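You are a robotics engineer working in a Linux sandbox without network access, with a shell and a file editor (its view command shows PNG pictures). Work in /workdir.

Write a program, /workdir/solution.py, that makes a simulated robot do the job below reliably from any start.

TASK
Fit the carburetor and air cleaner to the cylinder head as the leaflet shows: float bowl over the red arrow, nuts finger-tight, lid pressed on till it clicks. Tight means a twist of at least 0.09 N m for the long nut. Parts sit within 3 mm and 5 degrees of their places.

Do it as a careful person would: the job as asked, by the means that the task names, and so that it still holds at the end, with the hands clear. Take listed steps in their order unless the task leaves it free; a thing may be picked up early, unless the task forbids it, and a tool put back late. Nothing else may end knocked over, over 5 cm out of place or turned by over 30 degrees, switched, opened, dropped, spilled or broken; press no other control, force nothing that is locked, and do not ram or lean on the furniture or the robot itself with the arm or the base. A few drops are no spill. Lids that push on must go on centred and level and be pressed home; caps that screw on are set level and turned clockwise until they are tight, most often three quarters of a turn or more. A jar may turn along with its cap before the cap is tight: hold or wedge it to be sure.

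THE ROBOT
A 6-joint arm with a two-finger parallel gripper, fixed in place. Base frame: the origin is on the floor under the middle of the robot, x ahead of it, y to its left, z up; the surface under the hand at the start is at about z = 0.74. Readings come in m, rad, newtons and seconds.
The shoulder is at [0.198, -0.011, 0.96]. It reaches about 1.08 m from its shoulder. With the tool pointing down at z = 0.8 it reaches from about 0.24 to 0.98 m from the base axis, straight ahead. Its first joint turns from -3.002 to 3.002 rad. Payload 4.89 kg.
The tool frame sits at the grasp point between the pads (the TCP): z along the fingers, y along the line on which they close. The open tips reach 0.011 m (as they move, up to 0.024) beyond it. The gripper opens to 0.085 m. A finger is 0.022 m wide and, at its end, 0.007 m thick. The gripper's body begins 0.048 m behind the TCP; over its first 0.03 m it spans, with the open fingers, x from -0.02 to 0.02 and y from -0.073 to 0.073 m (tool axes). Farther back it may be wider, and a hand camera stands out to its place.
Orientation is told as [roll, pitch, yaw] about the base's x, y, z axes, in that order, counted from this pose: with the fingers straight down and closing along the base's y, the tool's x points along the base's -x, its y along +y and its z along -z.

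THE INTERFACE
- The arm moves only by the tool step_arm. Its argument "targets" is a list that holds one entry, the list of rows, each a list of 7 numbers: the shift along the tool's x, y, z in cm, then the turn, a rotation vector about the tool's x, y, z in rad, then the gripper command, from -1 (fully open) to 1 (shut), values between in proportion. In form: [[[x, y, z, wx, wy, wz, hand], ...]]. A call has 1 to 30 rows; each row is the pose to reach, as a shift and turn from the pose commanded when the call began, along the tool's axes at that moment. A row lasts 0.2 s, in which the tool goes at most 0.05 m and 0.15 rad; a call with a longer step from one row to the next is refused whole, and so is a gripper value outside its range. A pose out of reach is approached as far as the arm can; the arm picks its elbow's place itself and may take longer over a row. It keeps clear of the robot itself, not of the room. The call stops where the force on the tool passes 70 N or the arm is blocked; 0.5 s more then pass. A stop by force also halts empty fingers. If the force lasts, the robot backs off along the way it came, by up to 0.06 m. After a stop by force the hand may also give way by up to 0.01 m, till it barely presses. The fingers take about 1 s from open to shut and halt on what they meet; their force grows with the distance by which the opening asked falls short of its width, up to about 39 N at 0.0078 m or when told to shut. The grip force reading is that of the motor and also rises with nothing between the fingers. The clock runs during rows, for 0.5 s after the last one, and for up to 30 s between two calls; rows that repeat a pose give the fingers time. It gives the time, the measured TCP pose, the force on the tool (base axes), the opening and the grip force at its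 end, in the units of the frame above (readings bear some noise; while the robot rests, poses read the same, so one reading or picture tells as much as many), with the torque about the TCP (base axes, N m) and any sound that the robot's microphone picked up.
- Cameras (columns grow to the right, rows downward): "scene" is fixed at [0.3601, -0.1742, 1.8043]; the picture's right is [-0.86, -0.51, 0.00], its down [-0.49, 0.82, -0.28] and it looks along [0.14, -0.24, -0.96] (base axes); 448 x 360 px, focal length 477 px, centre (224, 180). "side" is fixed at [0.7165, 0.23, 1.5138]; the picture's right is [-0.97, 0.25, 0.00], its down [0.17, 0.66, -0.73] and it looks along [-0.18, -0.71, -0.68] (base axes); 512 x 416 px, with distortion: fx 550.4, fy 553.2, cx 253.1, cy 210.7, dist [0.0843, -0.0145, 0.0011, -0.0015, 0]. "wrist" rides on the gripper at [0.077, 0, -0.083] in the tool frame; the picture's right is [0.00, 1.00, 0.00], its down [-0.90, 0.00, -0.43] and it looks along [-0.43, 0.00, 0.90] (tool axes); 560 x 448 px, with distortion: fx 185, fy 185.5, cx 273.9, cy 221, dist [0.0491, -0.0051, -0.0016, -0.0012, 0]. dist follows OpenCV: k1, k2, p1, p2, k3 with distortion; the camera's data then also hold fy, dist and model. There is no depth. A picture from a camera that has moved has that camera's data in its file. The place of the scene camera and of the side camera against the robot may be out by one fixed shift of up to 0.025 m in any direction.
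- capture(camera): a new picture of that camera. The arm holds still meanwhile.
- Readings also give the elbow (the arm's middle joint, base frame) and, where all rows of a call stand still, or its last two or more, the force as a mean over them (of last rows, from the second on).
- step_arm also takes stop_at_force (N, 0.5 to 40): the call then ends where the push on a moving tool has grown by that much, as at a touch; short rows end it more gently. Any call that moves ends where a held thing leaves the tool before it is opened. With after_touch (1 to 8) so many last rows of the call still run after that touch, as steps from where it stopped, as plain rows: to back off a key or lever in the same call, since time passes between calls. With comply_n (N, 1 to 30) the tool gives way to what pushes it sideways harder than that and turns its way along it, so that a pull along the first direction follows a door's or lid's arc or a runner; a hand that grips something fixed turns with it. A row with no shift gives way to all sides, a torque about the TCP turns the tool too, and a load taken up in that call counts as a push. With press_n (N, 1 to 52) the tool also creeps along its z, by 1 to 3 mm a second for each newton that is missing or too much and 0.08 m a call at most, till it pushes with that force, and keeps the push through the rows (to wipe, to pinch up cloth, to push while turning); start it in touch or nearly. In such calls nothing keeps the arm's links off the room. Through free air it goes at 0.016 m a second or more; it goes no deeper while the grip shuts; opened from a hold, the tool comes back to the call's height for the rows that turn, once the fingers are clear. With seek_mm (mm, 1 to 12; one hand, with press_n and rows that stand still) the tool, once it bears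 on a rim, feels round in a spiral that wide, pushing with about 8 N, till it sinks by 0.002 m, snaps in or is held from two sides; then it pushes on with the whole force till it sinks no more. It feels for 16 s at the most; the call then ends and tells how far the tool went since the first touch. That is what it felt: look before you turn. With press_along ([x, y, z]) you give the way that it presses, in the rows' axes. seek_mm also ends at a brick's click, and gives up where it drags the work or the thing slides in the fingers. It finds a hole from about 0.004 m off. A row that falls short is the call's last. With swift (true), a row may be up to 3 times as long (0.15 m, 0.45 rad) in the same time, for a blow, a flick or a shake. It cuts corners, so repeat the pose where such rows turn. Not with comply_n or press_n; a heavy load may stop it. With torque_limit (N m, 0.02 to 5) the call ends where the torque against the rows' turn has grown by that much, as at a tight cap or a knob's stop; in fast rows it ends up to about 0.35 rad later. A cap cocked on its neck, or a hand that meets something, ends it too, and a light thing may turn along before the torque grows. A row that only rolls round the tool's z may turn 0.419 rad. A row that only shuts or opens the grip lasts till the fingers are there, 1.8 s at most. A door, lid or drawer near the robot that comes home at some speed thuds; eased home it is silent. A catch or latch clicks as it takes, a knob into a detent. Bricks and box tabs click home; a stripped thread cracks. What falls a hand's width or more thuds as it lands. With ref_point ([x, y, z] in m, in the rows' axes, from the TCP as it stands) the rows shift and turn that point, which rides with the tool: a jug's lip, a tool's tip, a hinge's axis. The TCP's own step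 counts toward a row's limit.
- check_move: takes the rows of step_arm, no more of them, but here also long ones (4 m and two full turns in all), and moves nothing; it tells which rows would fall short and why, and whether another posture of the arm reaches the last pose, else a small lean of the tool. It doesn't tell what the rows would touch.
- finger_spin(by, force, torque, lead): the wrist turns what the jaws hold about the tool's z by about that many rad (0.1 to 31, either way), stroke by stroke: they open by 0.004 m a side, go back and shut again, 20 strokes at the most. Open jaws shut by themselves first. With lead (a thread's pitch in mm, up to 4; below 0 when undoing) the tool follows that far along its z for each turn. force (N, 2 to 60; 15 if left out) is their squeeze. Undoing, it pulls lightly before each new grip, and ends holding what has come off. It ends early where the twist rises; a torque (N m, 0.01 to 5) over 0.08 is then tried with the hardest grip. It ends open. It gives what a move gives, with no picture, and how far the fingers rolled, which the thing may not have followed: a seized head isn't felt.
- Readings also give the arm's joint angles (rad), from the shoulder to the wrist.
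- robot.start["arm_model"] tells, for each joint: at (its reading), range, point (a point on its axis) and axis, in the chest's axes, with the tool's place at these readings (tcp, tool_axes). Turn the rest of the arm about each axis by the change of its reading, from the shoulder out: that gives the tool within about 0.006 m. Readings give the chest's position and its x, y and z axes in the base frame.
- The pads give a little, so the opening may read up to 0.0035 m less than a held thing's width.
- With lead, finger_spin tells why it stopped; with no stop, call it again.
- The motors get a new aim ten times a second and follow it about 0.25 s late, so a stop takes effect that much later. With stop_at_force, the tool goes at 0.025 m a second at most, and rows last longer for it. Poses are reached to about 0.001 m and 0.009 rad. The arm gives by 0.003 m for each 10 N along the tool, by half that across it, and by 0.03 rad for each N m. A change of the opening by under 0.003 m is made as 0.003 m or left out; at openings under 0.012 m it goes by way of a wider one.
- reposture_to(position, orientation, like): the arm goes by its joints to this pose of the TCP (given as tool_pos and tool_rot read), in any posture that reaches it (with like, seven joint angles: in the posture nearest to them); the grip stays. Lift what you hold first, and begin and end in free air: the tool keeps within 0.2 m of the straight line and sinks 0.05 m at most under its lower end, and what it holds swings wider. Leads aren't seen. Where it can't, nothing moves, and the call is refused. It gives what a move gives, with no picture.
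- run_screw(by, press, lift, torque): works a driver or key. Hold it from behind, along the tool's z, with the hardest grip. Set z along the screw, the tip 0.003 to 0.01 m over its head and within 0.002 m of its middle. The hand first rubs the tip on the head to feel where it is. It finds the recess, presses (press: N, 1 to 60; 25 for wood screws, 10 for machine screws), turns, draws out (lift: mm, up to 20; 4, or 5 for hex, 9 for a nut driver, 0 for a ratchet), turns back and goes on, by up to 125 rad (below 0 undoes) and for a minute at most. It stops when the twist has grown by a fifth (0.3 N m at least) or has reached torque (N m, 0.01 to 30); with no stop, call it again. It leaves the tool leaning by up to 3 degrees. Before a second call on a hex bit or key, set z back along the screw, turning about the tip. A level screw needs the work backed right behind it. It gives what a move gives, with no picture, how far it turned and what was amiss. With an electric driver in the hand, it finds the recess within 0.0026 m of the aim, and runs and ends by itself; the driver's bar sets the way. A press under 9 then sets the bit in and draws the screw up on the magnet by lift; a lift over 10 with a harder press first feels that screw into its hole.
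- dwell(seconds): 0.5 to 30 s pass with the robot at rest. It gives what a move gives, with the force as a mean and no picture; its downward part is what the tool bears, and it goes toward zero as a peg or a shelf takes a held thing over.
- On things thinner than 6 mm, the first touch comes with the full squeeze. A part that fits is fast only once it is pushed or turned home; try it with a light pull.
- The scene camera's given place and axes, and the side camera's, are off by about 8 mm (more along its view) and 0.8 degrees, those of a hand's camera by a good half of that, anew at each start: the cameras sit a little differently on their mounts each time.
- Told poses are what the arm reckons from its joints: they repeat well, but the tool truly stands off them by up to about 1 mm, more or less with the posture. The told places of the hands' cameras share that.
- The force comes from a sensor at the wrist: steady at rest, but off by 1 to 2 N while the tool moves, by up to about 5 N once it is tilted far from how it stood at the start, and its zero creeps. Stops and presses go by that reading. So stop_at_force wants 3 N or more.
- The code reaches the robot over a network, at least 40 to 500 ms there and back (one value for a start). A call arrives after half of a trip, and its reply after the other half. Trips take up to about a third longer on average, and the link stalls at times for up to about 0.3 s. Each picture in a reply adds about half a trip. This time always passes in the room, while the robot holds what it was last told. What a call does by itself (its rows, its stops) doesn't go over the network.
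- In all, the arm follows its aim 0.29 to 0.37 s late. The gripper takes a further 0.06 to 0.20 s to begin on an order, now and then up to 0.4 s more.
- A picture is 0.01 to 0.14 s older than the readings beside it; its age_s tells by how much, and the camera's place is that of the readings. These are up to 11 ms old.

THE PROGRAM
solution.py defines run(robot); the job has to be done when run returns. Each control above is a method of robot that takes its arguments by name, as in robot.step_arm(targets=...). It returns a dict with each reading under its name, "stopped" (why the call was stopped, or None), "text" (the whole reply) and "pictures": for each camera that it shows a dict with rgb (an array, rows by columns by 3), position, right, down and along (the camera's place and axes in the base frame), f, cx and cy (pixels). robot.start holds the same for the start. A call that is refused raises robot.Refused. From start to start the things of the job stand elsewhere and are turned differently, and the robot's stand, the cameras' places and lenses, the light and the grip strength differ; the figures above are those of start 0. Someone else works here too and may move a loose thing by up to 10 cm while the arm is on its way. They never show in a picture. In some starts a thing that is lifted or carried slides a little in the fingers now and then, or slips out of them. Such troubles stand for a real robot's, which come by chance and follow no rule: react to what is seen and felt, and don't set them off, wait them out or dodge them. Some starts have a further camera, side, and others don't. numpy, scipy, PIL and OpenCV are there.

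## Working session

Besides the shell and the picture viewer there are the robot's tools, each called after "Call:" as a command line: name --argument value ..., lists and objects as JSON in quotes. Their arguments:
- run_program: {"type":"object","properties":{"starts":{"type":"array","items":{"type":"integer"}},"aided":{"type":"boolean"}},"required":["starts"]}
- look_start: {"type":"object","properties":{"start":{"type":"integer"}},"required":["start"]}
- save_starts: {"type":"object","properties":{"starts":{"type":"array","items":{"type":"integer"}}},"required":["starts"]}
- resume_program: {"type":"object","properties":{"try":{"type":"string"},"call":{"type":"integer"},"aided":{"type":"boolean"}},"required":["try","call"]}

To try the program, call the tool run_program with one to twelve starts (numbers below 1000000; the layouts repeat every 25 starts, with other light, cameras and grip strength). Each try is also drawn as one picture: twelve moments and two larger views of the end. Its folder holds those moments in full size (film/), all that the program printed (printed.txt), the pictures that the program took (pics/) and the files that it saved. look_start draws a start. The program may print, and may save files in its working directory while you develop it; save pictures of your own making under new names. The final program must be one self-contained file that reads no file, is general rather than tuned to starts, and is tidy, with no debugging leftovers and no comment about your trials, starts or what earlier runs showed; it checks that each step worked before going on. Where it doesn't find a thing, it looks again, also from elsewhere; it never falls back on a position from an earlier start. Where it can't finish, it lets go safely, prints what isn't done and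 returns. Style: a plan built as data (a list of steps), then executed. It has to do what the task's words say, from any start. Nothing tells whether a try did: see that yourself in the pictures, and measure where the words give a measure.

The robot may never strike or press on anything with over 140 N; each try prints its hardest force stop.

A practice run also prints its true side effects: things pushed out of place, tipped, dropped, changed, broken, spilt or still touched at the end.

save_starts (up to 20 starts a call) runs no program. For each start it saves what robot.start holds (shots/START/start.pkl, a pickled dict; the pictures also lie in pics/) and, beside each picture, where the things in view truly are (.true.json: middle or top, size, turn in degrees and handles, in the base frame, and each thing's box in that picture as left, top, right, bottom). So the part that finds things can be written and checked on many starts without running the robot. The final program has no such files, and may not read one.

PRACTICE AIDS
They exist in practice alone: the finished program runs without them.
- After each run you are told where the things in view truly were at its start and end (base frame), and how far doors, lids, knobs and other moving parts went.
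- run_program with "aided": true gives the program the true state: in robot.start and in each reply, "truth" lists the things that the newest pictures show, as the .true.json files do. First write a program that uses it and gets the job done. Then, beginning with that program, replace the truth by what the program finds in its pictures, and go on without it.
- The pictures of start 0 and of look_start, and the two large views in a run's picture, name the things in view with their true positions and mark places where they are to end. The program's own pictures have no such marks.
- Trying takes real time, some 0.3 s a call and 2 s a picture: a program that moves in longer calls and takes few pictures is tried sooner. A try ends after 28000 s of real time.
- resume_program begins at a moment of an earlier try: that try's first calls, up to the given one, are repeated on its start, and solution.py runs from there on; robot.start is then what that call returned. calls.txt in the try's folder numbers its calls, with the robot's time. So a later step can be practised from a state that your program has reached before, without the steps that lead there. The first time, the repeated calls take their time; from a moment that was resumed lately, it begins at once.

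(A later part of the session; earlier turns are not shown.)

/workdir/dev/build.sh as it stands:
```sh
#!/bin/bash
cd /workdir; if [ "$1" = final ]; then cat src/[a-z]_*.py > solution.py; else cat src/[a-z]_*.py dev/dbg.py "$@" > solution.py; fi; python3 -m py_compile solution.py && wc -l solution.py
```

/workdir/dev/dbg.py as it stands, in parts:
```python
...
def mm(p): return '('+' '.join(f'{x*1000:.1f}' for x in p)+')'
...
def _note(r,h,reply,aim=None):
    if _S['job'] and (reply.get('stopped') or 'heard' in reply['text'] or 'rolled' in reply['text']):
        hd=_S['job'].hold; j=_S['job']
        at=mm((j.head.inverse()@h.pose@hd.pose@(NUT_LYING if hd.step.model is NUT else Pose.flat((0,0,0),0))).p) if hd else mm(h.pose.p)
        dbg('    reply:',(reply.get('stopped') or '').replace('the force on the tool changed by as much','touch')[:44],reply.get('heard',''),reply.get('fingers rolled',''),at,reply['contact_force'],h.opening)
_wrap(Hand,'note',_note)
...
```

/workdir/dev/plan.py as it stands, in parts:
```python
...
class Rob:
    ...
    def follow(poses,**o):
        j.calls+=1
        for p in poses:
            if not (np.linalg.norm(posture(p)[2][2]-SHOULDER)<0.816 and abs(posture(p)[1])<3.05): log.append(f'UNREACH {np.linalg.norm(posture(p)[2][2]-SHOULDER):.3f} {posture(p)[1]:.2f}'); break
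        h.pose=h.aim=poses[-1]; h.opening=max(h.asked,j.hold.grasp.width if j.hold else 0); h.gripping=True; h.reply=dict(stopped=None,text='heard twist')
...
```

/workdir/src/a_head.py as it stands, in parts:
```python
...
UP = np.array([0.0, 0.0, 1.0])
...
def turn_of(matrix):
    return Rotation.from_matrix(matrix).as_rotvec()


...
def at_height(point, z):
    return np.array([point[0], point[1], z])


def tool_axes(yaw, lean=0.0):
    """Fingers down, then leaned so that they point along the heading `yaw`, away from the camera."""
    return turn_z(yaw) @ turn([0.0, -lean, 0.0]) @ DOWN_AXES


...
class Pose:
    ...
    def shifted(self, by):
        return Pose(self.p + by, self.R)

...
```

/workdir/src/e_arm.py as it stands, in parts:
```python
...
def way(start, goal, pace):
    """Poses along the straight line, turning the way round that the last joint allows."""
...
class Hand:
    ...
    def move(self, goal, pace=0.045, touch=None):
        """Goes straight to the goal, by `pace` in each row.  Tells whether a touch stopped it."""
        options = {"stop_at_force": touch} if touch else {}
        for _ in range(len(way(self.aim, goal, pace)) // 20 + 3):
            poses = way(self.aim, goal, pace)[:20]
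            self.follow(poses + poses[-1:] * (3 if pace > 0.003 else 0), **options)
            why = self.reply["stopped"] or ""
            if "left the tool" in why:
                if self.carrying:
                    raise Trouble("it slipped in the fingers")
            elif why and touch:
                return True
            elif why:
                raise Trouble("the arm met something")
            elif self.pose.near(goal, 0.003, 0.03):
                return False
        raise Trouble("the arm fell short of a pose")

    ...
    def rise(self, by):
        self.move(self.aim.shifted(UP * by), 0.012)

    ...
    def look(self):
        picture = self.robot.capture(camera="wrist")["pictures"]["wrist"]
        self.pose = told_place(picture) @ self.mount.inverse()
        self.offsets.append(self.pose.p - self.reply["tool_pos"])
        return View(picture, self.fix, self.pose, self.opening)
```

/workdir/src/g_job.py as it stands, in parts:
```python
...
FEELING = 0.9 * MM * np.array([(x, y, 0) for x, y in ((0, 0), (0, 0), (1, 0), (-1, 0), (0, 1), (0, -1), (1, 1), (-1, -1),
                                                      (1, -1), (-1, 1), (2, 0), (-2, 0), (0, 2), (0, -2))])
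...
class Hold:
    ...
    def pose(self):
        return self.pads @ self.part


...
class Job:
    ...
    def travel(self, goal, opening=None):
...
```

```bash
cd /workdir && grep -n "" runs/033_start9/dbg.txt | sed -n 1,75p | cut -c1-200; head -5 runs/033_start9/calls.txt | cut -c1-300; ls runs/033_start9 | head -20
```

```text
1:[72s p12] SURVEY [-1.569 -0.118  1.733  0.694 -1.361  2.546] 0.7401 (648.3 -292.8 739.5) rv(0.002 -0.003 -2.357) 0.83 11 missing []
2:[76s p13] spot port gasket 1  (750.1 -172.9 754.6) [-0 0 35] 0.96 w14.4  1s TRUE (749.0 -174.0 755.0) yaw -145 tilt 0
3:[76s p13]   choose (True, 0.01, 0.0614, 'lean', 0.0)
4:[83s p14]    there (750.2 -173.0 754.5) rv(-0.000 0.000 0.609) 0.93 
5:[90s p15]    there (749.8 -173.2 754.4) rv(0.000 0.000 0.608) 0.82 
6:[93s p15]    grip 0.0574 -> 0.0611 17.1 [-0.2, 0.0, 0.6]
7:[95s p17]    hold (0.0 0.2) 0.004 share 0.73 0.73 n=198 TRUE (-1.0 -1.4 0.4) tilt 0
8:[102s p18]    hold (0.1 0.1) 0.004 share 0.74 0.74 n=198 TRUE (-1.1 -1.2 0.3) tilt 1
9:[121s p18]    grip 0.0724 -> 0.0733 0.0 [0.1, 0.0, 0.3]
10:[121s p18]   let go (0.3 -0.1 107.8) rv(-0.006 -0.007 3.140) base None
11:[132s p20]   SEATED port gasket (0.4 -0.3 65.8) rv(-0.011 -0.016 -3.126) 0.75 TRUE (647.0 -294.0 805.0) yaw -134 tilt 0
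12:[144s p22] spot insulator block 2  (879.5 -170.6 739.8) [-0 -0 -53] 0.73 w20.0 /9.8 2s TRUE (888.0 -164.0 747.0) yaw -53 tilt 0
13:[144s p22]   choose (True, 0.02, 0.0588, 'lean', 0.0)
14:[153s p23]    there (879.5 -170.4 739.8) rv(-0.000 -0.000 -0.921) 0.69 
15:[160s p24]    there (879.4 -170.6 739.9) rv(-0.000 -0.000 -0.917) 0.64 
16:[162s p24]    grip 0.0548 -> 0.0588 17.1 [-0.8, 0.2, 4.2]
17:[165s p26]    hold (0.2 -0.2) 0.001 share 0.70 0.70 n=299 TRUE (0.5 10.8 6.5) tilt 0
18:[174s p27]    hold (0.1 0.0) 0.004 share 0.76 0.76 n=299 TRUE (1.2 11.9 6.9) tilt 1
19:[196s p27]    grip 0.0698 -> 0.0699 0.1 [0.1, -0.2, 0.4]
20:[196s p27]   let go (0.2 0.5 99.5) rv(-0.002 0.004 -0.005) base None
21:[206s p29]   SEATED insulator block (-0.2 -0.2 65.7) rv(0.004 0.002 0.005) 0.75 TRUE (656.0 -302.0 812.0) yaw -135 tilt 0
22:[212s p30] spot carburetor gasket 1  (787.1 -226.0 754.4) [-0 -0 35] 0.94 w14.1  1s TRUE (786.0 -228.0 755.0) yaw -145 tilt 0
23:[212s p30]   choose (True, 0.01, 0.0614, 'lean', 0.0)
24:[218s p31]    there (787.3 -226.5 754.5) rv(-0.000 -0.000 0.608) 0.92 
25:[225s p32]    there (787.4 -226.5 754.5) rv(0.000 0.000 0.607) 0.80 
26:[228s p32]    grip 0.0574 -> 0.0611 17.9 [-0.1, 0.4, -0.2]
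27:[230s p34]    hold (0.0 0.1) 0.000 share 0.78 0.78 n=192 TRUE (-0.9 -1.6 0.2) tilt 0
28:[237s p35]    hold (0.2 0.1) 0.003 share 0.82 0.82 n=192 TRUE (-1.5 -0.6 0.5) tilt 1
29:[249s p35]     reply: stopped in row 10: touch as was asked; the c   (-0.3 0.1 134.8) [-0.7, 0.3, 0.7] 0.0611
30:[253s p35]     reply: stopped in row 4: touch as was asked; the co   (0.4 0.0 134.7) [-0.4, -0.1, 0.4] 0.0611
31:[257s p35]     reply: stopped in row 5: touch as was asked; the co   (0.3 0.1 134.3) [0.0, 0.2, 0.6] 0.0611
32:[261s p35]     reply: stopped in row 5: touch as was asked; the co   (0.3 0.1 134.4) [0.2, 0.1, 0.0] 0.0611
33:[265s p35]     reply: stopped in row 4: touch as was asked; the co   (-0.6 0.4 134.1) [-0.9, 0.0, 0.0] 0.0611
34:[269s p35]     reply: stopped in row 5: touch as was asked; the co   (-0.4 0.4 134.1) [-0.2, 0.1, 0.6] 0.0611
35:[273s p35]     reply: stopped in row 4: touch as was asked; the co   (0.7 0.2 134.0) [-0.4, 0.0, 0.9] 0.0611
36:[284s p35]    grip 0.0724 -> 0.0733 0.1 [-0.1, -0.3, 0.2]
37:[284s p35]   let go (-1.1 -0.4 108.7) rv(-0.002 0.006 -3.134) base None
38:[294s p37]   SEATED carburetor gasket (-0.6 -0.7 80.5) rv(0.010 0.006 3.137) 0.82 TRUE (647.0 -293.0 820.0) yaw -135 tilt 0
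39:[307s p39] spot carburetor 2  (693.4 -57.3 739.8) [0 0 150] 0.54 w19.4 /11.9 2s TRUE (696.0 -46.0 766.0) yaw 150 tilt 0
40:[307s p39]   choose (True, 0.04, 0.0588, 'lean', 0.0)
41:[317s p40]    there (693.3 -57.4 739.7) rv(-0.002 0.004 2.622) 0.57 
42:[324s p41]    there (693.3 -57.4 739.7) rv(-0.002 0.004 2.620) 0.59 
43:[327s p41]    grip 0.0508 -> 0.0588 36.3 [0.1, 0.2, 0.7]
44:[330s p43]    hold (0.1 -0.0) 0.002 share 0.77 0.77 n=518 TRUE (3.0 -11.4 25.7) tilt 0
45:[336s p44]    hold (-0.1 0.2) 0.001 share 0.70 0.70 n=518 TRUE (4.3 -12.4 25.9) tilt 0
46:[359s p44]    grip 0.0698 -> 0.0705 0.1 [-0.2, -0.1, 0.6]
47:[359s p44]   let go (0.4 -0.1 80.6) rv(0.001 -0.003 -0.001) base None
48:[370s p46]   SEATED carburetor (0.1 -0.1 81.0) rv(0.005 -0.000 0.006) 0.60 TRUE (636.0 -286.0 847.0) yaw -135 tilt 0
49:[376s p47] spot spacer plate 1  (824.5 -279.7 754.3) [-0 0 35] 0.91 w13.7  1s TRUE (824.0 -281.0 756.0) yaw -145 tilt 0
50:[376s p47]   choose (True, 0.01, 0.0588, 'lean', 0.0)
51:[382s p48]    there (824.6 -280.2 754.2) rv(0.000 0.000 0.607) 0.89 
52:[390s p49]    there (824.5 -279.7 754.0) rv(0.000 0.000 0.606) 0.79 
53:[392s p49]    grip 0.0548 -> 0.0588 16.9 [-0.5, 0.3, 0.5]
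54:[395s p51]    hold (-0.0 -0.0) -0.005 share 0.69 0.69 n=197 TRUE (-1.6 -0.1 1.8) tilt 0
55:[401s p52]    hold (0.1 -0.0) -0.008 share 0.78 0.78 n=197 TRUE (-1.5 -0.7 2.3) tilt 1
56:[418s p52]    grip 0.0698 -> 0.0697 0.1 [-0.6, 0.1, 0.5]
57:[418s p52]   let go (0.2 -0.5 137.2) rv(-0.001 0.003 3.136) base None
58:[428s p54]   SEATED spacer plate (0.1 -0.3 133.7) rv(-0.010 -0.009 -3.129) 0.70 TRUE (647.0 -294.0 875.0) yaw -135 tilt 0
59:[435s p55] spot air cleaner base 1  (612.4 -416.5 739.4) [-0 0 135] 0.74 w15.6  1s TRUE (611.0 -417.0 746.0) yaw 135 tilt 0
60:[435s p55]   choose (True, 0.41, 0.06, 'lean', 0.0)
61:[438s p56]    there (612.4 -416.4 739.5) rv(-0.001 0.000 2.354) 0.74 
62:[445s p57]    there (612.5 -416.4 739.5) rv(-0.002 0.001 2.355) 0.62 
63:[448s p57]    grip 0.056 -> 0.0601 17.7 [-0.9, 0.2, 0.3]
64:[450s p59]    hold (-0.0 0.1) 0.001 share 0.82 0.82 n=375 TRUE (1.7 1.7 6.8) tilt 0
65:[459s p60]    hold (-0.1 0.1) 0.004 share 0.77 0.77 n=375 TRUE (2.7 0.4 6.7) tilt 0
66:[468s p60]     reply: stopped in row 3: touch as was asked; the co   (-0.8 0.2 150.4) [-0.7, 0.4, 0.5] 0.0601
67:[470s p61]    hold (-0.2 -0.1) 0.016 share 0.78 0.78 n=375 TRUE (2.2 0.4 7.0) tilt 0
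68:[488s p61]    grip 0.071 -> 0.0715 0.0 [-0.9, 0.6, 0.4]
69:[488s p61]   let go (-0.4 -0.3 137.5) rv(-0.002 -0.005 -0.000) base None
70:[501s p63]   SEATED air cleaner base (0.8 0.2 136.9) rv(-0.001 -0.002 0.006) 0.68 TRUE (647.0 -294.0 883.0) yaw -135 tilt 0
71:[526s p66] spot long nut 3  (550.6 -513.4 739.8) [0 -0 180] 0.62 w13.7 /10.7 3s TRUE (550.0 -514.0 747.0) yaw 0 tilt 93
72:[526s p66]   choose (True, 0.78, 0.0138, 'lean', 0.52)
73:[538s p67]    there (550.8 -513.5 739.8) rv(0.000 0.000 3.131) 0.59 
74:[545s p68]    there (550.8 -513.5 739.7) rv(0.000 0.000 3.125) 0.78 
75:[548s p68]    grip 0.0058 -> 0.014 23.3 [-0.7, -1.2, 1.3]
1 2.9 s step_arm
2 3.0 s capture
3 5.3 s step_arm
4 5.4 s capture
5 7.6 s step_arm
calls.txt
dbg.pkl
dbg.txt
film
film.png
pics
printed.txt
solution.py
```

```bash
cd /workdir && grep -n "" runs/033_start7/dbg.txt | sed -n 1,50p | cut -c1-200; cat dev/e13.py; cat dev/t16.py
```

```text
1:[77s p12] SURVEY [ 2.79  -4.091  5.547 -4.133 -2.528  1.586] 0.7399 (681.8 -400.5 739.6) rv(-0.000 -0.000 -2.355) 0.70 11 missing []
2:[82s p13] spot port gasket 1  (804.7 -191.0 754.2) [-0 -0 21] 0.95 w14.2  1s TRUE (805.0 -190.0 755.0) yaw -159 tilt 0
3:[82s p13]   choose (True, 0.02, 0.0614, 'lean', 0.0)
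4:[89s p14]    there (804.7 -190.8 754.3) rv(0.000 -0.000 0.365) 0.93 
5:[96s p15]    there (804.6 -190.7 754.2) rv(0.000 -0.000 0.368) 0.76 
6:[99s p15]    grip 0.0574 -> 0.0612 17.6 [0.2, -0.1, 0.3]
7:[102s p17]    hold (-0.0 0.0) -0.002 share 0.75 0.75 n=199 TRUE (0.5 0.4 1.2) tilt 0
8:[109s p18]    hold (0.0 0.1) 0.002 share 0.76 0.76 n=199 TRUE (0.1 -0.3 1.0) tilt 0
9:[122s p18]     reply: stopped in row 3: touch as was asked; the co   (0.3 -0.4 149.5) [0.2, -0.1, 0.0] 0.0609
10:[126s p18]     reply: stopped in row 4: touch as was asked; the co   (-1.2 0.2 149.0) [0.5, -0.2, 0.4] 0.0609
11:[130s p18]     reply: stopped in row 5: touch as was asked; the co   (1.0 -0.2 148.9) [0.1, -0.2, 0.3] 0.0609
12:[134s p18]     reply: stopped in row 5: touch as was asked; the co   (-0.8 0.6 148.7) [0.0, 0.5, 0.2] 0.0609
13:[139s p18]     reply: stopped in row 5: touch as was asked; the co   (0.3 0.2 148.6) [-0.2, 0.3, 0.4] 0.0609
14:[143s p18]     reply: stopped in row 5: touch as was asked; the co   (0.5 -0.4 148.0) [0.0, -0.4, 0.2] 0.0609
15:[147s p18]     reply: stopped in row 4: touch as was asked; the co   (0.3 0.6 148.5) [0.2, -0.2, 0.7] 0.0609
16:[151s p18]     reply: stopped in row 5: touch as was asked; the co   (-0.5 -0.3 148.0) [-0.3, -0.3, 0.2] 0.0609
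17:[155s p18]     reply: stopped in row 5: touch as was asked; the co   (0.6 -1.0 147.2) [0.0, 0.1, 0.3] 0.0605
18:[159s p18]     reply: stopped in row 3: touch as was asked; the co   (0.2 0.7 148.5) [-0.4, 0.2, 0.3] 0.0605
19:[164s p18]     reply: stopped in row 5: touch as was asked; the co   (0.7 -0.4 148.0) [-0.2, -0.2, -0.1] 0.0605
20:[168s p18]     reply: stopped in row 4: touch as was asked; the co   (-0.8 0.5 147.3) [0.2, 0.2, 0.1] 0.0605
21:[172s p18]     reply: stopped in row 5: touch as was asked; the co   (0.3 0.6 146.8) [0.6, -0.2, 0.1] 0.0605
22:[176s p18]     reply: stopped in row 5: touch as was asked; the co   (-0.5 -0.9 146.0) [-0.2, -0.4, 0.4] 0.0605
23:[181s p18]    grip 0.0724 -> 0.0724 0.0 [0.0, 0.2, 0.4]
24:[181s p18]   let go (-0.5 -0.9 149.1) rv(-0.003 -0.011 -3.141) base None
25:[204s p23]   NOT SEATED port gasket (-0.0 -0.0 0.3) rv(0.000 0.000 2.355) 0.41 TRUE (672.0 -393.0 805.0) yaw -100 tilt 0
26:[216s p26] spot port gasket 3 FALLEN (671.1 -393.8 803.4) [-0 1 80] 0.77 w19.9 /6.0 3s TRUE (672.0 -393.0 805.0) yaw -100 tilt 0
27:[236s p29] spot port gasket 3 FALLEN (671.0 -393.8 804.2) [2 1 81] 0.69 w17.9 /4.5 2s TRUE (672.0 -393.0 805.0) yaw -100 tilt 0
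28:[236s p29]   choose (True, 0.78, 0.0614, 'lean', 0.39)
29:[246s p30]    there (671.6 -393.5 803.8) rv(0.000 0.000 1.396) 0.76 
30:[253s p31]    there (671.4 -393.1 803.9) rv(0.000 0.000 1.413) 0.77 
31:[256s p31]    grip 0.0574 -> 0.0609 17.4 [-0.2, -0.9, 0.0]
32:[259s p33]    hold (-0.1 0.1) 0.000 share 0.57 0.57 n=160 TRUE (1.1 0.9 1.3) tilt 0
33:[275s p34]    hold (0.1 -0.1) -0.005 share 0.54 0.54 n=160 TRUE (-1.2 0.7 0.4) tilt 0
34:[288s p34]     reply: stopped in row 10: the held thing left the t   (-2.2 0.2 133.5) [-0.1, 0.3, -0.2] 0.0577
35:[288s p34] !! TROUBLE set_on it slipped in the fingers
36:[288s p34]   recover port gasket held (685.9 -401.6 888.8)
37:[290s p34]    grip 0.0574 -> 0.0577 0.2 [0.0, 0.2, -0.2]
38:[292s p34]    grip 0.0574 -> 0.0577 0.0 [0.0, 0.2, -0.3]
39:[295s p34]    grip 0.0574 -> 0.0577 0.1 [0.0, 0.2, -0.4]
40:[297s p34]    grip 0.0724 -> 0.0724 0.0 [0.0, 0.1, -0.1]
41:[297s p34]   let go (-2.3 0.3 133.9) rv(-0.003 0.005 -0.002) base None
42:[321s p39]   NOT SEATED port gasket (-0.0 -0.0 0.3) rv(0.000 0.000 2.355) 0.40 TRUE (683.0 -396.0 880.0) yaw 39 tilt 31
43:[334s p42] spot port gasket 3 FALLEN (553.7 -541.4 802.1) [1 2 9] 0.19 w4.9 /4.2 3s TRUE (683.0 -396.0 880.0) yaw 39 tilt 31
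44:[364s p45] spot port gasket 3 FALLEN (526.4 -614.5 742.5) [4 -0 167] 0.21 w5.5 /2.6 2s TRUE (683.0 -396.0 880.0) yaw 39 tilt 31
45:[383s p51] spot port gasket 6 FALLEN (576.1 -954.8 744.8) [2 12 69] 0.35 w12.9 /11.4 18s TRUE (683.0 -396.0 880.0) yaw 39 tilt 31
46:[409s p54] spot port gasket 3 FALLEN (572.0 -964.8 746.1) [13 17 86] 0.33 w8.4 /7.5 2s TRUE (683.0 -396.0 880.0) yaw 39 tilt 31
47:[409s p54] !! TROUBLE grasp_for it cannot be reached
48:[409s p54]   recover port gasket  (540.0 -886.6 879.8)
49:[415s p57] spot port gasket 3 FALLEN (568.3 -945.6 753.9) [11 7 74] 0.29 w7.6 /6.7 2s TRUE (683.0 -396.0 880.0) yaw 39 tilt 31
50:[420s p60] spot port gasket 3 FALLEN (578.1 -983.9 749.7) [21 -1 87] 0.32 w8.3 /5.7 1s TRUE (683.0 -396.0 880.0) yaw 39 tilt 31
def run(robot):
    print(robot.start['text'][:600])
    for c in ('wrist','side','scene'):
        try:
            r=robot.capture(camera=c); print(c,[t for t in r.get('truth') or [] if t['name']=='port gasket'])
        except Exception as e: print(c,e)
exec(open('/workdir/dev/rv.py').read())
def laid(vs,sheet,z):
    L=[sheet.lay(v,z) for v in vs]; w=sum(s**2 for _,s in L)
    return (np.exp(sum(c*(s**2)[...,None] for c,s in L)/(w[...,None]+1e-6))-12).clip(0,255).astype(np.uint8)
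if __name__=='__main__':
    d=sys.argv[1]; k=int(d.split('start')[1]); r=Run('/workdir/runs/'+d); j=Replay(r,k); vs=[r.view(n) for n in range(1,10)]
    sheet=j.whole_bench(); im=cv2.resize(laid(vs,sheet,r.z+.009),None,fx=1.6,fy=1.6,interpolation=cv2.INTER_CUBIC)
    px=lambda p: tuple(int(x) for x in (sheet.frame.inverse()(p)[:2]/sheet.step+sheet.half+.5)*1.6)
    for i,s in enumerate(bright_specks(vs,sheet,r.z+.009)): cv2.circle(im,px(s),12,(255,0,0),1); cv2.putText(im,str(i),np.add(px(s),12),0,.5,(255,255,0))
    for t in truth(k):
        if t['name']=='long nut': cv2.circle(im,px(np.array(t['centre'])),16,(0,255,0),1)
    grid([np.rot90(im).copy()],1)
```

```bash
cd /workdir && cat > dev/e14.py <<'E'
def run(robot):
    j=Job(robot); h=j.hand
    base=Pose(np.array([0.62,-0.05,0.80]),tool_axes(0.3))
    j.travel(base.shifted(UP*.1),0.06); h.move(base); h.look()
    def rep(tag,g): print(tag,mm(h.pose.p-g.p),mm(turn_of(h.pose.R@g.R.T)),'aim',mm(h.aim.p-g.p),h.reply['contact_force'],(h.reply['stopped'] or '')[:20])
    rep('start',base)
    for a in 0.6*FEELING[:9]:
        g=base.shifted(a); h.move(g,0.002,touch=8); rep('free side '+mm(a),g)
        g=g.shifted(-UP*.003); h.move(g,0.002,touch=5); rep('   down',g)
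        h.rise(0.003)
    h.move(base.shifted(-UP*.1),0.002,touch=5); z=h.pose.p[2]; base=Pose(at_height(base.p,z),base.R); rep('touch',base)
    h.rise(.003)
    for a in 0.6*FEELING[:9]:
        g=Pose(at_height(base.p+a,h.aim.p[2]),base.R); h.move(g,0.002,touch=8); rep('side '+mm(a),g)
        g=base.shifted(a); h.move(g.shifted(-UP*.02),0.002,touch=5); rep('   down',g)
        h.rise(0.003); rep('   up',g)
    h.rise(.005)
    for k in range(6):
        g=base.shifted(UP*(.006-.002*k)); h.move(g,.0011,4); rep('creep',g)
    h.rise(.05)
E
dev/build.sh dev/e14.py; ls shots/9; python3 - <<'E'
import json
for t in json.load(open('/workdir/shots/9/pics/000_scene.true.json')) if 0 else []: print(t)
E
```

```text
1769 solution.py
pics
start.pkl
```

View /workdir/start0/pics/000_scene.png

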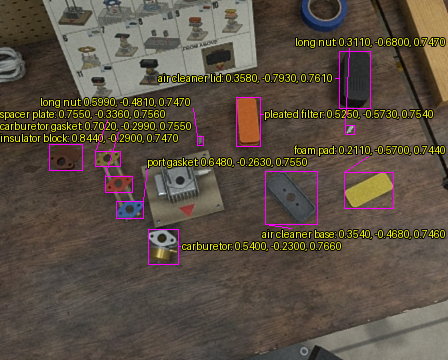

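```bash
cd /workdir && sed -i 's/np.array(\[0.62,-0.05,0.80\]),tool_axes(0.3)/np.array([0.40,-0.28,0.80]),tool_axes(-0.6)/' dev/e14.py && dev/build.sh dev/e14.py
```

```text
1769 solution.py
```

Call:
run_program --starts '[0]'

```text
start 0: the program ran to its end; ended at 113 s after 68 calls; force stops 0; side effects: none; picture: runs/035_start0/film.png
truly, at the start (base frame, m): port gasket middle [0.648, -0.263, 0.755], turned -125.0 degrees; insulator block middle [0.844, -0.29, 0.747], turned -170.0 degrees; carburetor gasket middle [0.702, -0.299, 0.755], turned -125.0 degrees; carburetor middle [0.54, -0.23, 0.766], turned -161.0 degrees; spacer plate middle [0.755, -0.336, 0.756], turned -125.0 degrees; air cleaner base middle [0.354, -0.468, 0.746], turned -21.0 degrees; pleated filter middle [0.525, -0.573, 0.754], turned -55.0 degrees; foam pad middle [0.211, -0.57, 0.744], turned 56.0 degrees; long nut middle [0.599, -0.481, 0.747], turned -63.0 degrees; long nut middle [0.311, -0.68, 0.747], turned 88.0 degrees; air cleaner lid middle [0.358, -0.793, 0.761], turned 115.0 degrees
truly, at the end (base frame, m): port gasket middle [0.648, -0.263, 0.755], turned -125.0 degrees; insulator block middle [0.844, -0.29, 0.747], turned -170.0 degrees; carburetor gasket middle [0.702, -0.299, 0.755], turned -125.0 degrees; carburetor middle [0.54, -0.23, 0.766], turned -161.0 degrees; spacer plate middle [0.755, -0.336, 0.756], turned -125.0 degrees; air cleaner base middle [0.354, -0.468, 0.746], turned -21.0 degrees; pleated filter middle [0.525, -0.573, 0.754], turned -55.0 degrees; foam pad middle [0.211, -0.57, 0.744], turned 56.0 degrees; long nut middle [0.599, -0.481, 0.747], turned -63.0 degrees; long nut middle [0.311, -0.68,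 0.747], turned 88.0 degrees; air cleaner lid middle [0.358, -0.793, 0.761], turned 115.0 degrees; gasket stand middle [0.702, -0.299, 0.747], turned -125.0 degrees
.3 0.0) (0.0 0.0 -1.0) aim (0.1 0.3 0.0) [0.2, -1.1, 0.8] stopped in row 5: th
   up (-0.1 0.2 3.1) (-2.8 -0.5 -1.0) aim (0.1 0.3 3.0) [-0.1, -0.6, -0.5] 
side (0.5 0.0 0.0) (-0.6 0.2 0.1) (-2.8 -0.5 -1.0) aim (-0.2 0.1 0.0) [-0.1, -0.2, -0.6] 
   down (-0.5 0.2 -0.4) (-1.1 -1.7 -1.0) aim (-0.5 0.2 -0.4) [-0.3, -0.5, 0.9] stopped in row 4: th
   up (-0.6 0.1 3.2) (-2.8 -0.5 -1.0) aim (-0.6 0.2 2.7) [-0.2, -0.2, -0.7] 
side (-0.5 0.0 0.0) (0.6 0.0 0.5) (4.5 3.0 -1.0) aim (0.1 0.0 0.1) [0.1, -0.4, -0.8] 
   down (-0.1 -0.3 -0.2) (4.5 3.0 -1.0) aim (-0.1 -0.3 -0.2) [0.4, -0.2, 1.0] stopped in row 4: th
   up (-0.1 -0.3 3.2) (4.5 3.0 -1.0) aim (-0.1 -0.3 2.9) [0.1, 0.2, -0.2] 
side (0.0 0.5 0.0) (0.0 -0.2 0.1) (-2.8 -0.5 -0.0) aim (0.0 -0.1 0.0) [-0.3, -0.3, -0.3] 
   down (0.3 -0.3 0.1) (-1.1 -1.7 -0.0) aim (0.3 -0.3 0.1) [-0.4, -0.2, 0.6] stopped in row 4: th
   up (0.4 -0.3 3.0) (-2.8 -0.5 -0.0) aim (0.3 -0.3 3.1) [-0.2, -0.1, -0.2] 
side (0.0 -0.5 0.0) (0.3 0.8 -0.2) (-2.8 -0.5 -0.0) aim (0.1 0.2 -0.0) [-0.3, -0.2, -0.1] 
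   down (0.2 0.8 -0.2) (-1.1 -1.7 -0.0) aim (0.2 0.8 -0.2) [-0.2, -0.3, 1.1] stopped in row 4: th
   up (0.2 0.8 3.0) (-2.8 -0.5 -0.0) aim (0.2 0.8 2.9) [0.2, -0.1, -0.1] 
side (0.5 0.5 0.0) (-0.4 -0.3 0.1) (-2.8 -0.5 -0.0) aim (-0.1 -0.1 0.0) [0.1, -0.1, -0.4] 
   down (-0.4 -0.4 -0.2) (-1.1 -1.7 -0.0) aim (-0.4 -0.4 -0.2) [-0.3, -0.6, 0.6] stopped in row 5: th
   up (-0.3 -0.4 2.9) (-1.1 -1.7 -0.0) aim (-0.4 -0.4 2.8) [-0.1, 0.0, -0.4] 
side (-0.5 -0.5 0.0) (0.1 0.2 0.1) (6.1 1.9 -0.0) aim (0.0 0.0 0.0) [-0.3, 0.1, -0.5] 
   down (-0.0 0.4 -0.1) (4.5 3.0 -0.0) aim (-0.0 0.4 -0.1) [0.1, 0.0, 0.9] stopped in row 5: th
   up (0.7 -0.6 3.2) (6.1 1.9 -0.0) aim (0.1 0.1 3.0) [0.3, 0.1, -0.9] 
side (0.5 -0.5 0.0) (0.2 0.1 0.2) (-1.1 -1.7 -0.0) aim (0.0 0.0 0.1) [0.5, 0.3, -0.9] 
   down (0.3 -0.3 -0.1) (-1.1 -1.7 -0.0) aim (0.3 -0.3 -0.1) [0.0, -0.6, 0.3] stopped in row 4: th
   up (0.5 -0.1 3.0) (-1.1 -1.7 -0.0) aim (0.3 -0.3 2.9) [-0.2, 0.3, -0.4] 
creep (0.0 -0.3 -0.2) (-1.1 -1.7 -0.0) aim (0.0 -0.1 -0.0) [-0.2, -0.1, -0.8] 
creep (0.0 -0.2 0.1) (-1.1 -1.7 -0.0) aim (0.0 -0.0 0.0) [-0.1, 0.0, -0.5] 
creep (-0.1 -0.3 0.1) (-1.1 -1.7 -0.0) aim (-0.0 -0.1 0.0) [0.1, -0.3, -1.0] 
creep (0.0 -0.1 -0.2) (-1.1 -1.7 -0.0) aim (0.0 -0.0 -0.0) [0.1, 0.0, -0.4] 
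creep (0.0 -0.1 1.8) (-1.1 -1.7 -0.0) aim (0.0 -0.1 1.8) [0.2, -0.1, -0.6] stopped in row 2: th
creep (0.0 -0.1 3.8) (-1.1 -1.7 -0.0) aim (0.0 -0.1 3.8) [0.3, -0.2, -0.5] stopped in row 4: th
```

```bash
cd /workdir && cut -c1-130 runs/035_start0/printed.txt | head -30; grep -n "stopped" runs/035_start0/dbg.txt | head -2; python3 -c "
import pickle; s=pickle.load(open('shots/0/start.pkl','rb')); print(s['text'])"
```

```text
start (0.8 0.2 -0.0) (1.9 -0.7 -0.4) aim (-0.0 0.1 -0.1) [0.0, -0.2, -0.4] 
free side (0.0 0.0 0.0) (0.3 0.2 -0.1) (1.7 -1.1 -0.0) aim (0.1 0.1 -0.0) [0.2, -0.1, -0.5] 
   down (1.0 -0.4 0.5) (1.7 -1.1 -0.0) aim (0.3 -0.1 0.1) [0.6, -0.3, 0.0] 
free side (0.0 0.0 0.0) (0.6 0.5 0.4) (1.7 -1.1 -0.0) aim (0.2 0.1 0.1) [0.2, -0.7, -0.9] 
   down (-0.1 0.1 -0.1) (1.7 -1.1 -0.0) aim (-0.0 0.0 -0.0) [0.4, -0.4, -0.5] 
free side (0.5 0.0 0.0) (-0.5 0.0 -0.2) (1.7 -1.1 -0.0) aim (-0.1 0.0 -0.0) [0.1, -0.1, -0.7] 
   down (-0.3 -0.3 0.4) (1.7 -1.1 -0.0) aim (-0.1 -0.1 0.1) [0.0, 0.1, -0.5] 
free side (-0.5 0.0 0.0) (1.0 -0.2 0.1) (-2.4 5.3 0.0) aim (0.2 -0.0 0.0) [-0.4, -0.1, -0.6] 
   down (0.1 0.3 0.5) (-2.4 5.3 0.0) aim (0.0 0.1 0.1) [0.1, 0.0, 0.0] 
free side (0.0 0.5 0.0) (-0.4 -0.1 0.2) (1.7 -1.1 -0.0) aim (-0.1 -0.0 0.1) [0.2, 0.0, -0.8] 
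   down (0.4 0.4 0.1) (1.7 -1.1 -0.0) aim (0.1 0.1 0.0) [0.4, -0.2, -0.5] 
free side (0.0 -0.5 0.0) (0.1 0.1 -0.5) (1.7 -1.1 -0.0) aim (0.0 0.0 -0.1) [-0.2, 0.3, -0.1] 
   down (0.0 -0.0 0.1) (1.7 -1.1 -0.0) aim (0.0 -0.0 0.0) [0.0, 0.2, -0.6] 
free side (0.5 0.5 0.0) (0.3 -0.3 0.0) (1.7 -1.1 -0.0) aim (0.1 -0.1 0.0) [0.3, 0.1, -1.1] 
   down (0.2 -0.2 0.2) (1.7 -1.1 -0.0) aim (0.0 -0.1 0.1) [0.5, 0.3, -0.2] 
free side (-0.5 -0.5 0.0) (-0.1 -0.0 0.2) (1.7 -1.1 -0.0) aim (-0.0 -0.0 0.1) [0.5, 0.5, -0.5] 
   down (0.1 0.1 -0.3) (1.7 -1.1 -0.0) aim (0.0 0.0 -0.1) [0.0, 0.5, -0.1] 
free side (0.5 -0.5 0.0) (-0.3 -0.1 -0.1) (-4.7 2.0 -0.0) aim (-0.1 -0.0 -0.0) [-0.1, -0.5, -0.2] 
   down (-0.0 0.1 0.3) (-4.7 2.0 -0.0) aim (-0.0 0.0 0.1) [-0.3, -0.2, -0.2] 
touch (0.2 -0.4 0.0) (-3.0 0.9 -0.0) aim (0.2 -0.4 0.0) [-0.7, 0.0, 1.1] stopped in row 4: th
side (0.0 0.0 0.0) (0.4 -0.1 0.1) (-4.7 2.0 -0.0) aim (0.1 -0.0 0.0) [-0.3, -0.2, -0.2] 
   down (0.3 -0.3 0.0) (-1.1 -1.7 -1.0) aim (0.3 -0.3 0.0) [-0.6, -0.7, 1.1] stopped in row 5: th
   up (0.3 -0.2 2.9) (-2.8 -0.5 -1.0) aim (0.3 -0.2 3.0) [-0.4, -0.9, -0.4] 
side (0.0 0.0 0.0) (0.3 -0.2 -0.1) (-2.8 -0.5 -1.0) aim (0.1 -0.0 -0.0) [-0.4, -0.8, -0.4] 
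   down (0.1 0.3 0.0) (0.0 0.0 -1.0) aim (0.1 0.3 0.0) [0.2, -1.1, 0.8] stopped in row 5: th
   up (-0.1 0.2 3.1) (-2.8 -0.5 -1.0) aim (0.1 0.3 3.0) [-0.1, -0.6, -0.5] 
side (0.5 0.0 0.0) (-0.6 0.2 0.1) (-2.8 -0.5 -1.0) aim (-0.2 0.1 0.0) [-0.1, -0.2, -0.6] 
   down (-0.5 0.2 -0.4) (-1.1 -1.7 -1.0) aim (-0.5 0.2 -0.4) [-0.3, -0.5, 0.9] stopped in row 4: th
   up (-0.6 0.1 3.2) (-2.8 -0.5 -1.0) aim (-0.6 0.2 2.7) [-0.2, -0.2, -0.7] 
side (-0.5 0.0 0.0) (0.6 0.0 0.5) (4.5 3.0 -1.0) aim (0.1 0.0 0.1) [0.1, -0.4, -0.8] 
1:[54s p1]     reply: stopped in row 4: touch as was asked; the co   (400.2 -280.4 759.0) [-0.7, 0.0, 1.1] 0.0605
2:[59s p1]     reply: stopped in row 5: touch as was asked; the co   (400.3 -280.3 759.0) [-0.6, -0.7, 1.1] 0.0605
time_s: 0.0
tool_pos: [0.1507, -0.5662, 1.0626]
tool_rot: [0.0, 0.0, 0.0]
contact_force: [0.0, 0.0, 0.0]
ft_torque: [0.0, 0.0, 0.0]
grip_width: 0.0851
finger_force: 0.0
joint angles: [-1.648, 0.171, 0.0, 1.588, 1.761, 1.571, -1.648]
elbow: [0.061, -0.073, 1.3791]
chest position: [0.0001, -0.0, 0.96]
chest axes: [[1.0, 0.0, 0.0], [0.0, 1.0, 0.0], [0.0, 0.0, 1.0]]
```

```bash
cd /workdir && cat > dev/e14.py <<'E'
def run(robot):
    j=Job(robot); h=j.hand
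    base=Pose(np.array([0.40,-0.28,0.80]),tool_axes(-0.6))
    j.travel(base.shifted(UP*.1),0.06); h.look(); h.move(base); h.look(); h.aim=h.pose
    def go(g,pace,touch=None,still=0):
        a=h.aim; ps=way(a,g,pace); h.follow(ps+ps[-1:]*still,**({'stop_at_force':touch} if touch else {}))
        if h.reply['stopped']: h.aim=Pose(at_height(g.p,h.pose.p[2]),g.R)
        else: h.aim=g
    def rep(tag,g):
        r=h.pose; h.look(); print(tag,'read',mm(r.p-g.p),mm(turn_of(r.R@g.R.T)),'cam',mm(h.pose.p-g.p),mm(turn_of(h.pose.R@g.R.T)),h.reply['contact_force'][2],(h.reply['stopped'] or '')[:4])
    go(base,.002,still=3); rep('start',base)
    for a in 0.6*FEELING[1:7]:
        g=base.shifted(a); go(g,0.002,touch=8); rep('free side '+mm(a[:2]),g)
        g=g.shifted(-UP*.003); go(g,0.002,touch=5); rep('   down',g)
        go(h.aim.shifted(UP*.003),.012,still=3)
    go(base.shifted(-UP*.03),.01); go(base.shifted(-UP*.06),0.002,touch=5); z=h.pose.p[2]; base=Pose(at_height(base.p,z),base.R); rep('touch',base)
    go(h.aim.shifted(UP*.003),.012,still=3)
    for a in 0.6*FEELING[1:8]:
        g=Pose(at_height(base.p+a,h.aim.p[2]),base.R); go(g,0.002,touch=8); rep('side '+mm(a[:2]),g)
        g=base.shifted(a); go(g.shifted(-UP*.02),0.002,touch=5); rep('   down',g)
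        go(h.aim.shifted(UP*.003),.012,still=3)
    h.rise(.05)
E
dev/build.sh dev/e14.py
```

```text
1771 solution.py
```

Call:
run_program --starts '[0]'

```text
start 0: the program ran to its end; ended at 92 s after 76 calls; force stops 0; side effects: none; picture: runs/036_start0/film.png
truly, at the start (base frame, m): port gasket middle [0.648, -0.263, 0.755], turned -125.0 degrees; insulator block middle [0.844, -0.29, 0.747], turned -170.0 degrees; carburetor gasket middle [0.702, -0.299, 0.755], turned -125.0 degrees; carburetor middle [0.54, -0.23, 0.766], turned -161.0 degrees; spacer plate middle [0.755, -0.336, 0.756], turned -125.0 degrees; air cleaner base middle [0.354, -0.468, 0.746], turned -21.0 degrees; pleated filter middle [0.525, -0.573, 0.754], turned -55.0 degrees; foam pad middle [0.211, -0.57, 0.744], turned 56.0 degrees; long nut middle [0.599, -0.481, 0.747], turned -63.0 degrees; long nut middle [0.311, -0.68, 0.747], turned 88.0 degrees; air cleaner lid middle [0.358, -0.793, 0.761], turned 115.0 degrees
truly, at the end (base frame, m): port gasket middle [0.648, -0.263, 0.755], turned -125.0 degrees; insulator block middle [0.844, -0.29, 0.747], turned -170.0 degrees; carburetor gasket middle [0.702, -0.299, 0.755], turned -125.0 degrees; carburetor middle [0.54, -0.23, 0.766], turned -161.0 degrees; spacer plate middle [0.755, -0.336, 0.756], turned -125.0 degrees; air cleaner base middle [0.354, -0.468, 0.746], turned -21.0 degrees; pleated filter middle [0.525, -0.573, 0.754], turned -55.0 degrees; foam pad middle [0.211, -0.57, 0.744], turned 56.0 degrees; long nut middle [0.599, -0.481, 0.747], turned -63.0 degrees; long nut middle [0.311, -0.68, 0.747], turned 88.0 degrees; air cleaner lid middle [0.358, -0.793, 0.761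], turned 115.0 degrees; gasket stand middle [0.702, -0.299, 0.747], turned -125.0 degrees
1 -0.0) cam (-0.2 -0.2 -0.5) (1.7 -1.3 0.3) 0.4 
free side (0.0 0.0) read (-0.5 -0.3 -0.5) (1.7 -1.1 -0.0) cam (-0.2 -0.2 -0.5) (1.7 -1.3 0.3) 0.2 
   down read (-0.2 -0.2 -0.5) (1.7 -1.1 -0.0) cam (-0.0 -0.1 -0.5) (1.5 -0.8 0.5) -0.1 
free side (0.5 0.0) read (0.1 -0.5 -0.4) (1.7 -1.1 -0.0) cam (0.2 -0.4 -0.4) (1.4 -1.2 0.6) 0.3 
   down read (0.1 -0.4 -0.3) (1.7 -1.1 -0.0) cam (0.1 -0.2 0.0) (1.3 -1.0 0.2) -0.2 
free side (-0.5 0.0) read (0.5 -0.9 -0.7) (1.7 -1.1 -0.0) cam (0.3 -0.7 -0.5) (1.8 -1.2 0.3) -0.4 
   down read (0.4 -0.5 -0.2) (1.7 -1.1 -0.0) cam (0.3 -1.1 0.1) (1.3 -1.2 0.6) -0.7 
free side (0.0 0.5) read (0.0 -0.2 -0.1) (1.7 -1.1 -0.0) cam (-0.2 -0.4 -0.3) (1.2 -1.2 0.4) -0.8 
   down read (0.0 -0.3 -0.1) (1.7 -1.1 -0.0) cam (0.1 -0.4 -0.3) (1.4 -1.5 0.1) -0.7 
free side (0.0 -0.5) read (0.6 0.2 -0.1) (1.7 -1.1 -0.0) cam (0.5 0.0 -0.0) (1.5 -1.0 0.2) -0.7 
   down read (0.5 0.1 -0.1) (1.7 -1.1 -0.0) cam (0.6 -0.3 -0.2) (1.4 -1.2 0.6) -0.6 
free side (0.5 0.5) read (-0.0 -1.1 -0.4) (1.7 -1.1 -0.0) cam (0.0 -1.0 -0.5) (1.6 -0.9 -0.0) -0.3 
   down read (-0.0 -1.0 -0.6) (1.7 -1.1 -0.0) cam (-0.0 -1.2 -0.3) (1.6 -1.2 0.3) -0.4 
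touch read (0.5 -0.3 0.0) (1.7 -1.1 -0.0) cam (0.5 -0.4 0.1) (1.3 -0.6 0.3) 1.1 stop
side (0.0 0.0) read (0.5 -0.5 0.3) (1.7 -1.1 -0.0) cam (0.7 -0.2 0.2) (1.4 -1.0 0.4) -0.1 
   down read (0.3 -0.4 0.1) (1.7 -1.1 -0.0) cam (0.5 -0.4 0.2) (0.9 -0.7 0.6) 0.4 stop
side (0.5 0.0) read (-0.4 -0.4 0.1) (1.7 -1.1 -0.0) cam (0.2 -0.3 0.0) (1.4 -1.1 0.3) -0.4 
   down read (-0.2 -0.1 0.2) (1.7 -1.1 -0.0) cam (0.1 -0.1 0.2) (1.1 -0.9 0.4) 1.2 stop
side (-0.5 0.0) read (-0.2 -0.8 0.0) (1.7 -1.1 -0.0) cam (0.1 -0.7 0.0) (1.3 -1.1 0.7) -0.6 
   down read (0.3 -0.6 0.2) (1.7 -1.1 -0.0) cam (-0.1 -0.7 0.3) (0.8 -0.4 0.5) -0.1 stop
side (0.0 0.5) read (0.4 -0.6 0.1) (1.7 -1.1 -0.0) cam (0.6 -0.6 -0.0) (1.6 -1.1 0.3) -0.4 
   down read (0.6 -0.3 0.2) (1.7 -1.1 -0.0) cam (0.3 -0.8 0.3) (1.0 -0.5 0.4) 0.9 stop
side (0.0 -0.5) read (0.1 -0.6 0.0) (1.7 -1.1 -0.0) cam (0.1 -0.3 0.1) (1.3 -0.9 0.3) -1.0 
   down read (0.3 -0.1 0.1) (1.7 -1.1 -0.0) cam (0.1 0.0 0.3) (1.4 -0.5 0.4) 0.5 stop
side (0.5 0.5) read (0.1 -0.3 0.2) (1.7 -1.1 -0.0) cam (-0.0 -0.1 0.2) (1.3 -1.2 0.5) -0.3 
   down read (0.2 -0.1 0.5) (1.7 -1.1 -0.0) cam (0.0 -0.1 0.3) (0.8 -0.4 0.6) 1.2 stop
side (-0.5 -0.5) read (0.3 -0.5 -0.3) (1.7 -1.1 -0.0) cam (0.2 -0.7 -0.3) (1.3 -1.1 0.3) -0.7 
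   down read (0.0 -0.6 0.2) (1.7 -1.1 -0.0) cam (0.3 -0.6 0.2) (1.0 -0.5 0.3) 1.1 stop
```

```bash
cd /workdir && cut -c1-130 runs/036_start0/printed.txt | head -16
```

```text
start read (-0.6 -0.2 -0.5) (1.7 -1.1 -0.0) cam (-0.2 -0.2 -0.5) (1.7 -1.3 0.3) 0.4 
free side (0.0 0.0) read (-0.5 -0.3 -0.5) (1.7 -1.1 -0.0) cam (-0.2 -0.2 -0.5) (1.7 -1.3 0.3) 0.2 
   down read (-0.2 -0.2 -0.5) (1.7 -1.1 -0.0) cam (-0.0 -0.1 -0.5) (1.5 -0.8 0.5) -0.1 
free side (0.5 0.0) read (0.1 -0.5 -0.4) (1.7 -1.1 -0.0) cam (0.2 -0.4 -0.4) (1.4 -1.2 0.6) 0.3 
   down read (0.1 -0.4 -0.3) (1.7 -1.1 -0.0) cam (0.1 -0.2 0.0) (1.3 -1.0 0.2) -0.2 
free side (-0.5 0.0) read (0.5 -0.9 -0.7) (1.7 -1.1 -0.0) cam (0.3 -0.7 -0.5) (1.8 -1.2 0.3) -0.4 
   down read (0.4 -0.5 -0.2) (1.7 -1.1 -0.0) cam (0.3 -1.1 0.1) (1.3 -1.2 0.6) -0.7 
free side (0.0 0.5) read (0.0 -0.2 -0.1) (1.7 -1.1 -0.0) cam (-0.2 -0.4 -0.3) (1.2 -1.2 0.4) -0.8 
   down read (0.0 -0.3 -0.1) (1.7 -1.1 -0.0) cam (0.1 -0.4 -0.3) (1.4 -1.5 0.1) -0.7 
free side (0.0 -0.5) read (0.6 0.2 -0.1) (1.7 -1.1 -0.0) cam (0.5 0.0 -0.0) (1.5 -1.0 0.2) -0.7 
   down read (0.5 0.1 -0.1) (1.7 -1.1 -0.0) cam (0.6 -0.3 -0.2) (1.4 -1.2 0.6) -0.6 
free side (0.5 0.5) read (-0.0 -1.1 -0.4) (1.7 -1.1 -0.0) cam (0.0 -1.0 -0.5) (1.6 -0.9 -0.0) -0.3 
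   down read (-0.0 -1.0 -0.6) (1.7 -1.1 -0.0) cam (-0.0 -1.2 -0.3) (1.6 -1.2 0.3) -0.4 
touch read (0.5 -0.3 0.0) (1.7 -1.1 -0.0) cam (0.5 -0.4 0.1) (1.3 -0.6 0.3) 1.1 stop
side (0.0 0.0) read (0.5 -0.5 0.3) (1.7 -1.1 -0.0) cam (0.7 -0.2 0.2) (1.4 -1.0 0.4) -0.1 
   down read (0.3 -0.4 0.1) (1.7 -1.1 -0.0) cam (0.5 -0.4 0.2) (0.9 -0.7 0.6) 0.4 stop
```

```bash
cd /workdir && for m in "port gasket" "carburetor gasket" "spacer plate" "insulator block" "carburetor [0-9]" "air cleaner base" "long nut" "pleated filter" "foam pad" "air cleaner lid"; do echo "$m: $(cat runs/03[123]_*/dbg.txt | grep "spot $m" | sed -E 's/.* ([0-9]+) (FALLEN)? *\(.*\] ([0-9.]+) w.*/\3\2(\1)/; s/FALLEN/F/' | tr '\n' ' ')"; done; cat runs/03[123]_*/dbg.txt | grep "SEATED" | awk '{for(i=1;i<=NF;i++) if($i=="TRUE") print $3,$4,$5,$(i-1)}' | sort | awk '{k=$1" "$2" "$3; a[k]=a[k]" "$4} END{for(k in a) print k,a[k]}'
```

```text
port gasket: 0.94(1) 0.96(1) 0.95(1) 0.95(1) 0.77F(3) 0.69F(3) 0.19F(3) 0.21F(3) 0.35F(6) 0.33F(3) 0.29F(3) 0.32F(3) 0.96(1) 
carburetor gasket: 0.93(1) 0.94(1) 0.92(1) 0.94(1) 
spacer plate: 0.96(1) 0.60F(3) 0.72F(3) 0.98F(3) 0.78F(3) 0.94(1) 0.78(1) 0.91(1) 
insulator block: 0.69(2) 0.71F(3) 0.66F(3) 0.75(2) 0.61(2) 0.73(2) 
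carburetor [0-9]: 0.58(2) 0.62(2) 0.55(2) 0.59(2) 0.54(2) 
air cleaner base: 0.59(1) 0.81(1) 0.69(1) 0.74(1) 
long nut: 0.33(3) 0.33(3) 0.33(3) 0.63F(3) 0.55F(3) 0.54(3) 0.49(3) 0.55(3) 0.52(3) 0.51(3) 0.52(3) 0.62(3) 0.30(3) 0.38F(3) 0.59F(3) 0.36F(3) 0.50F(3) 0.40F(3) 
pleated filter: 0.77(1) 0.86(1) 0.87(1) 
foam pad: 0.73(1) 0.99(1) 0.98(1) 
air cleaner lid: 0.72(1) 0.71(1) 0.82(1) 0.71(1) 
SEATED carburetor gasket  0.73 0.82 0.82 0.84
SEATED port gasket  0.63 0.68 0.70 0.75
SEATED carburetor (-0.7  0.53
SEATED foam pad  0.81 0.85 0.86
NOT SEATED port  0.40 0.41
SEATED long nut  0.56 0.66 0.68 0.69 0.71 0.71 0.73 0.74 0.75 0.75 0.76 0.76 0.76 0.78
SEATED insulator block  0.55 0.64 0.75 0.78
SEATED air cleaner  0.61 0.68 0.68 0.72 0.73 0.75 0.79 0.80 0.83 0.84
SEATED spacer plate  0.65 0.70 0.71 0.77
SEATED pleated filter  0.71 0.77 0.83
SEATED carburetor (0.1  0.60
SEATED carburetor (-0.3  0.58
SEATED carburetor (0.3  0.61
```

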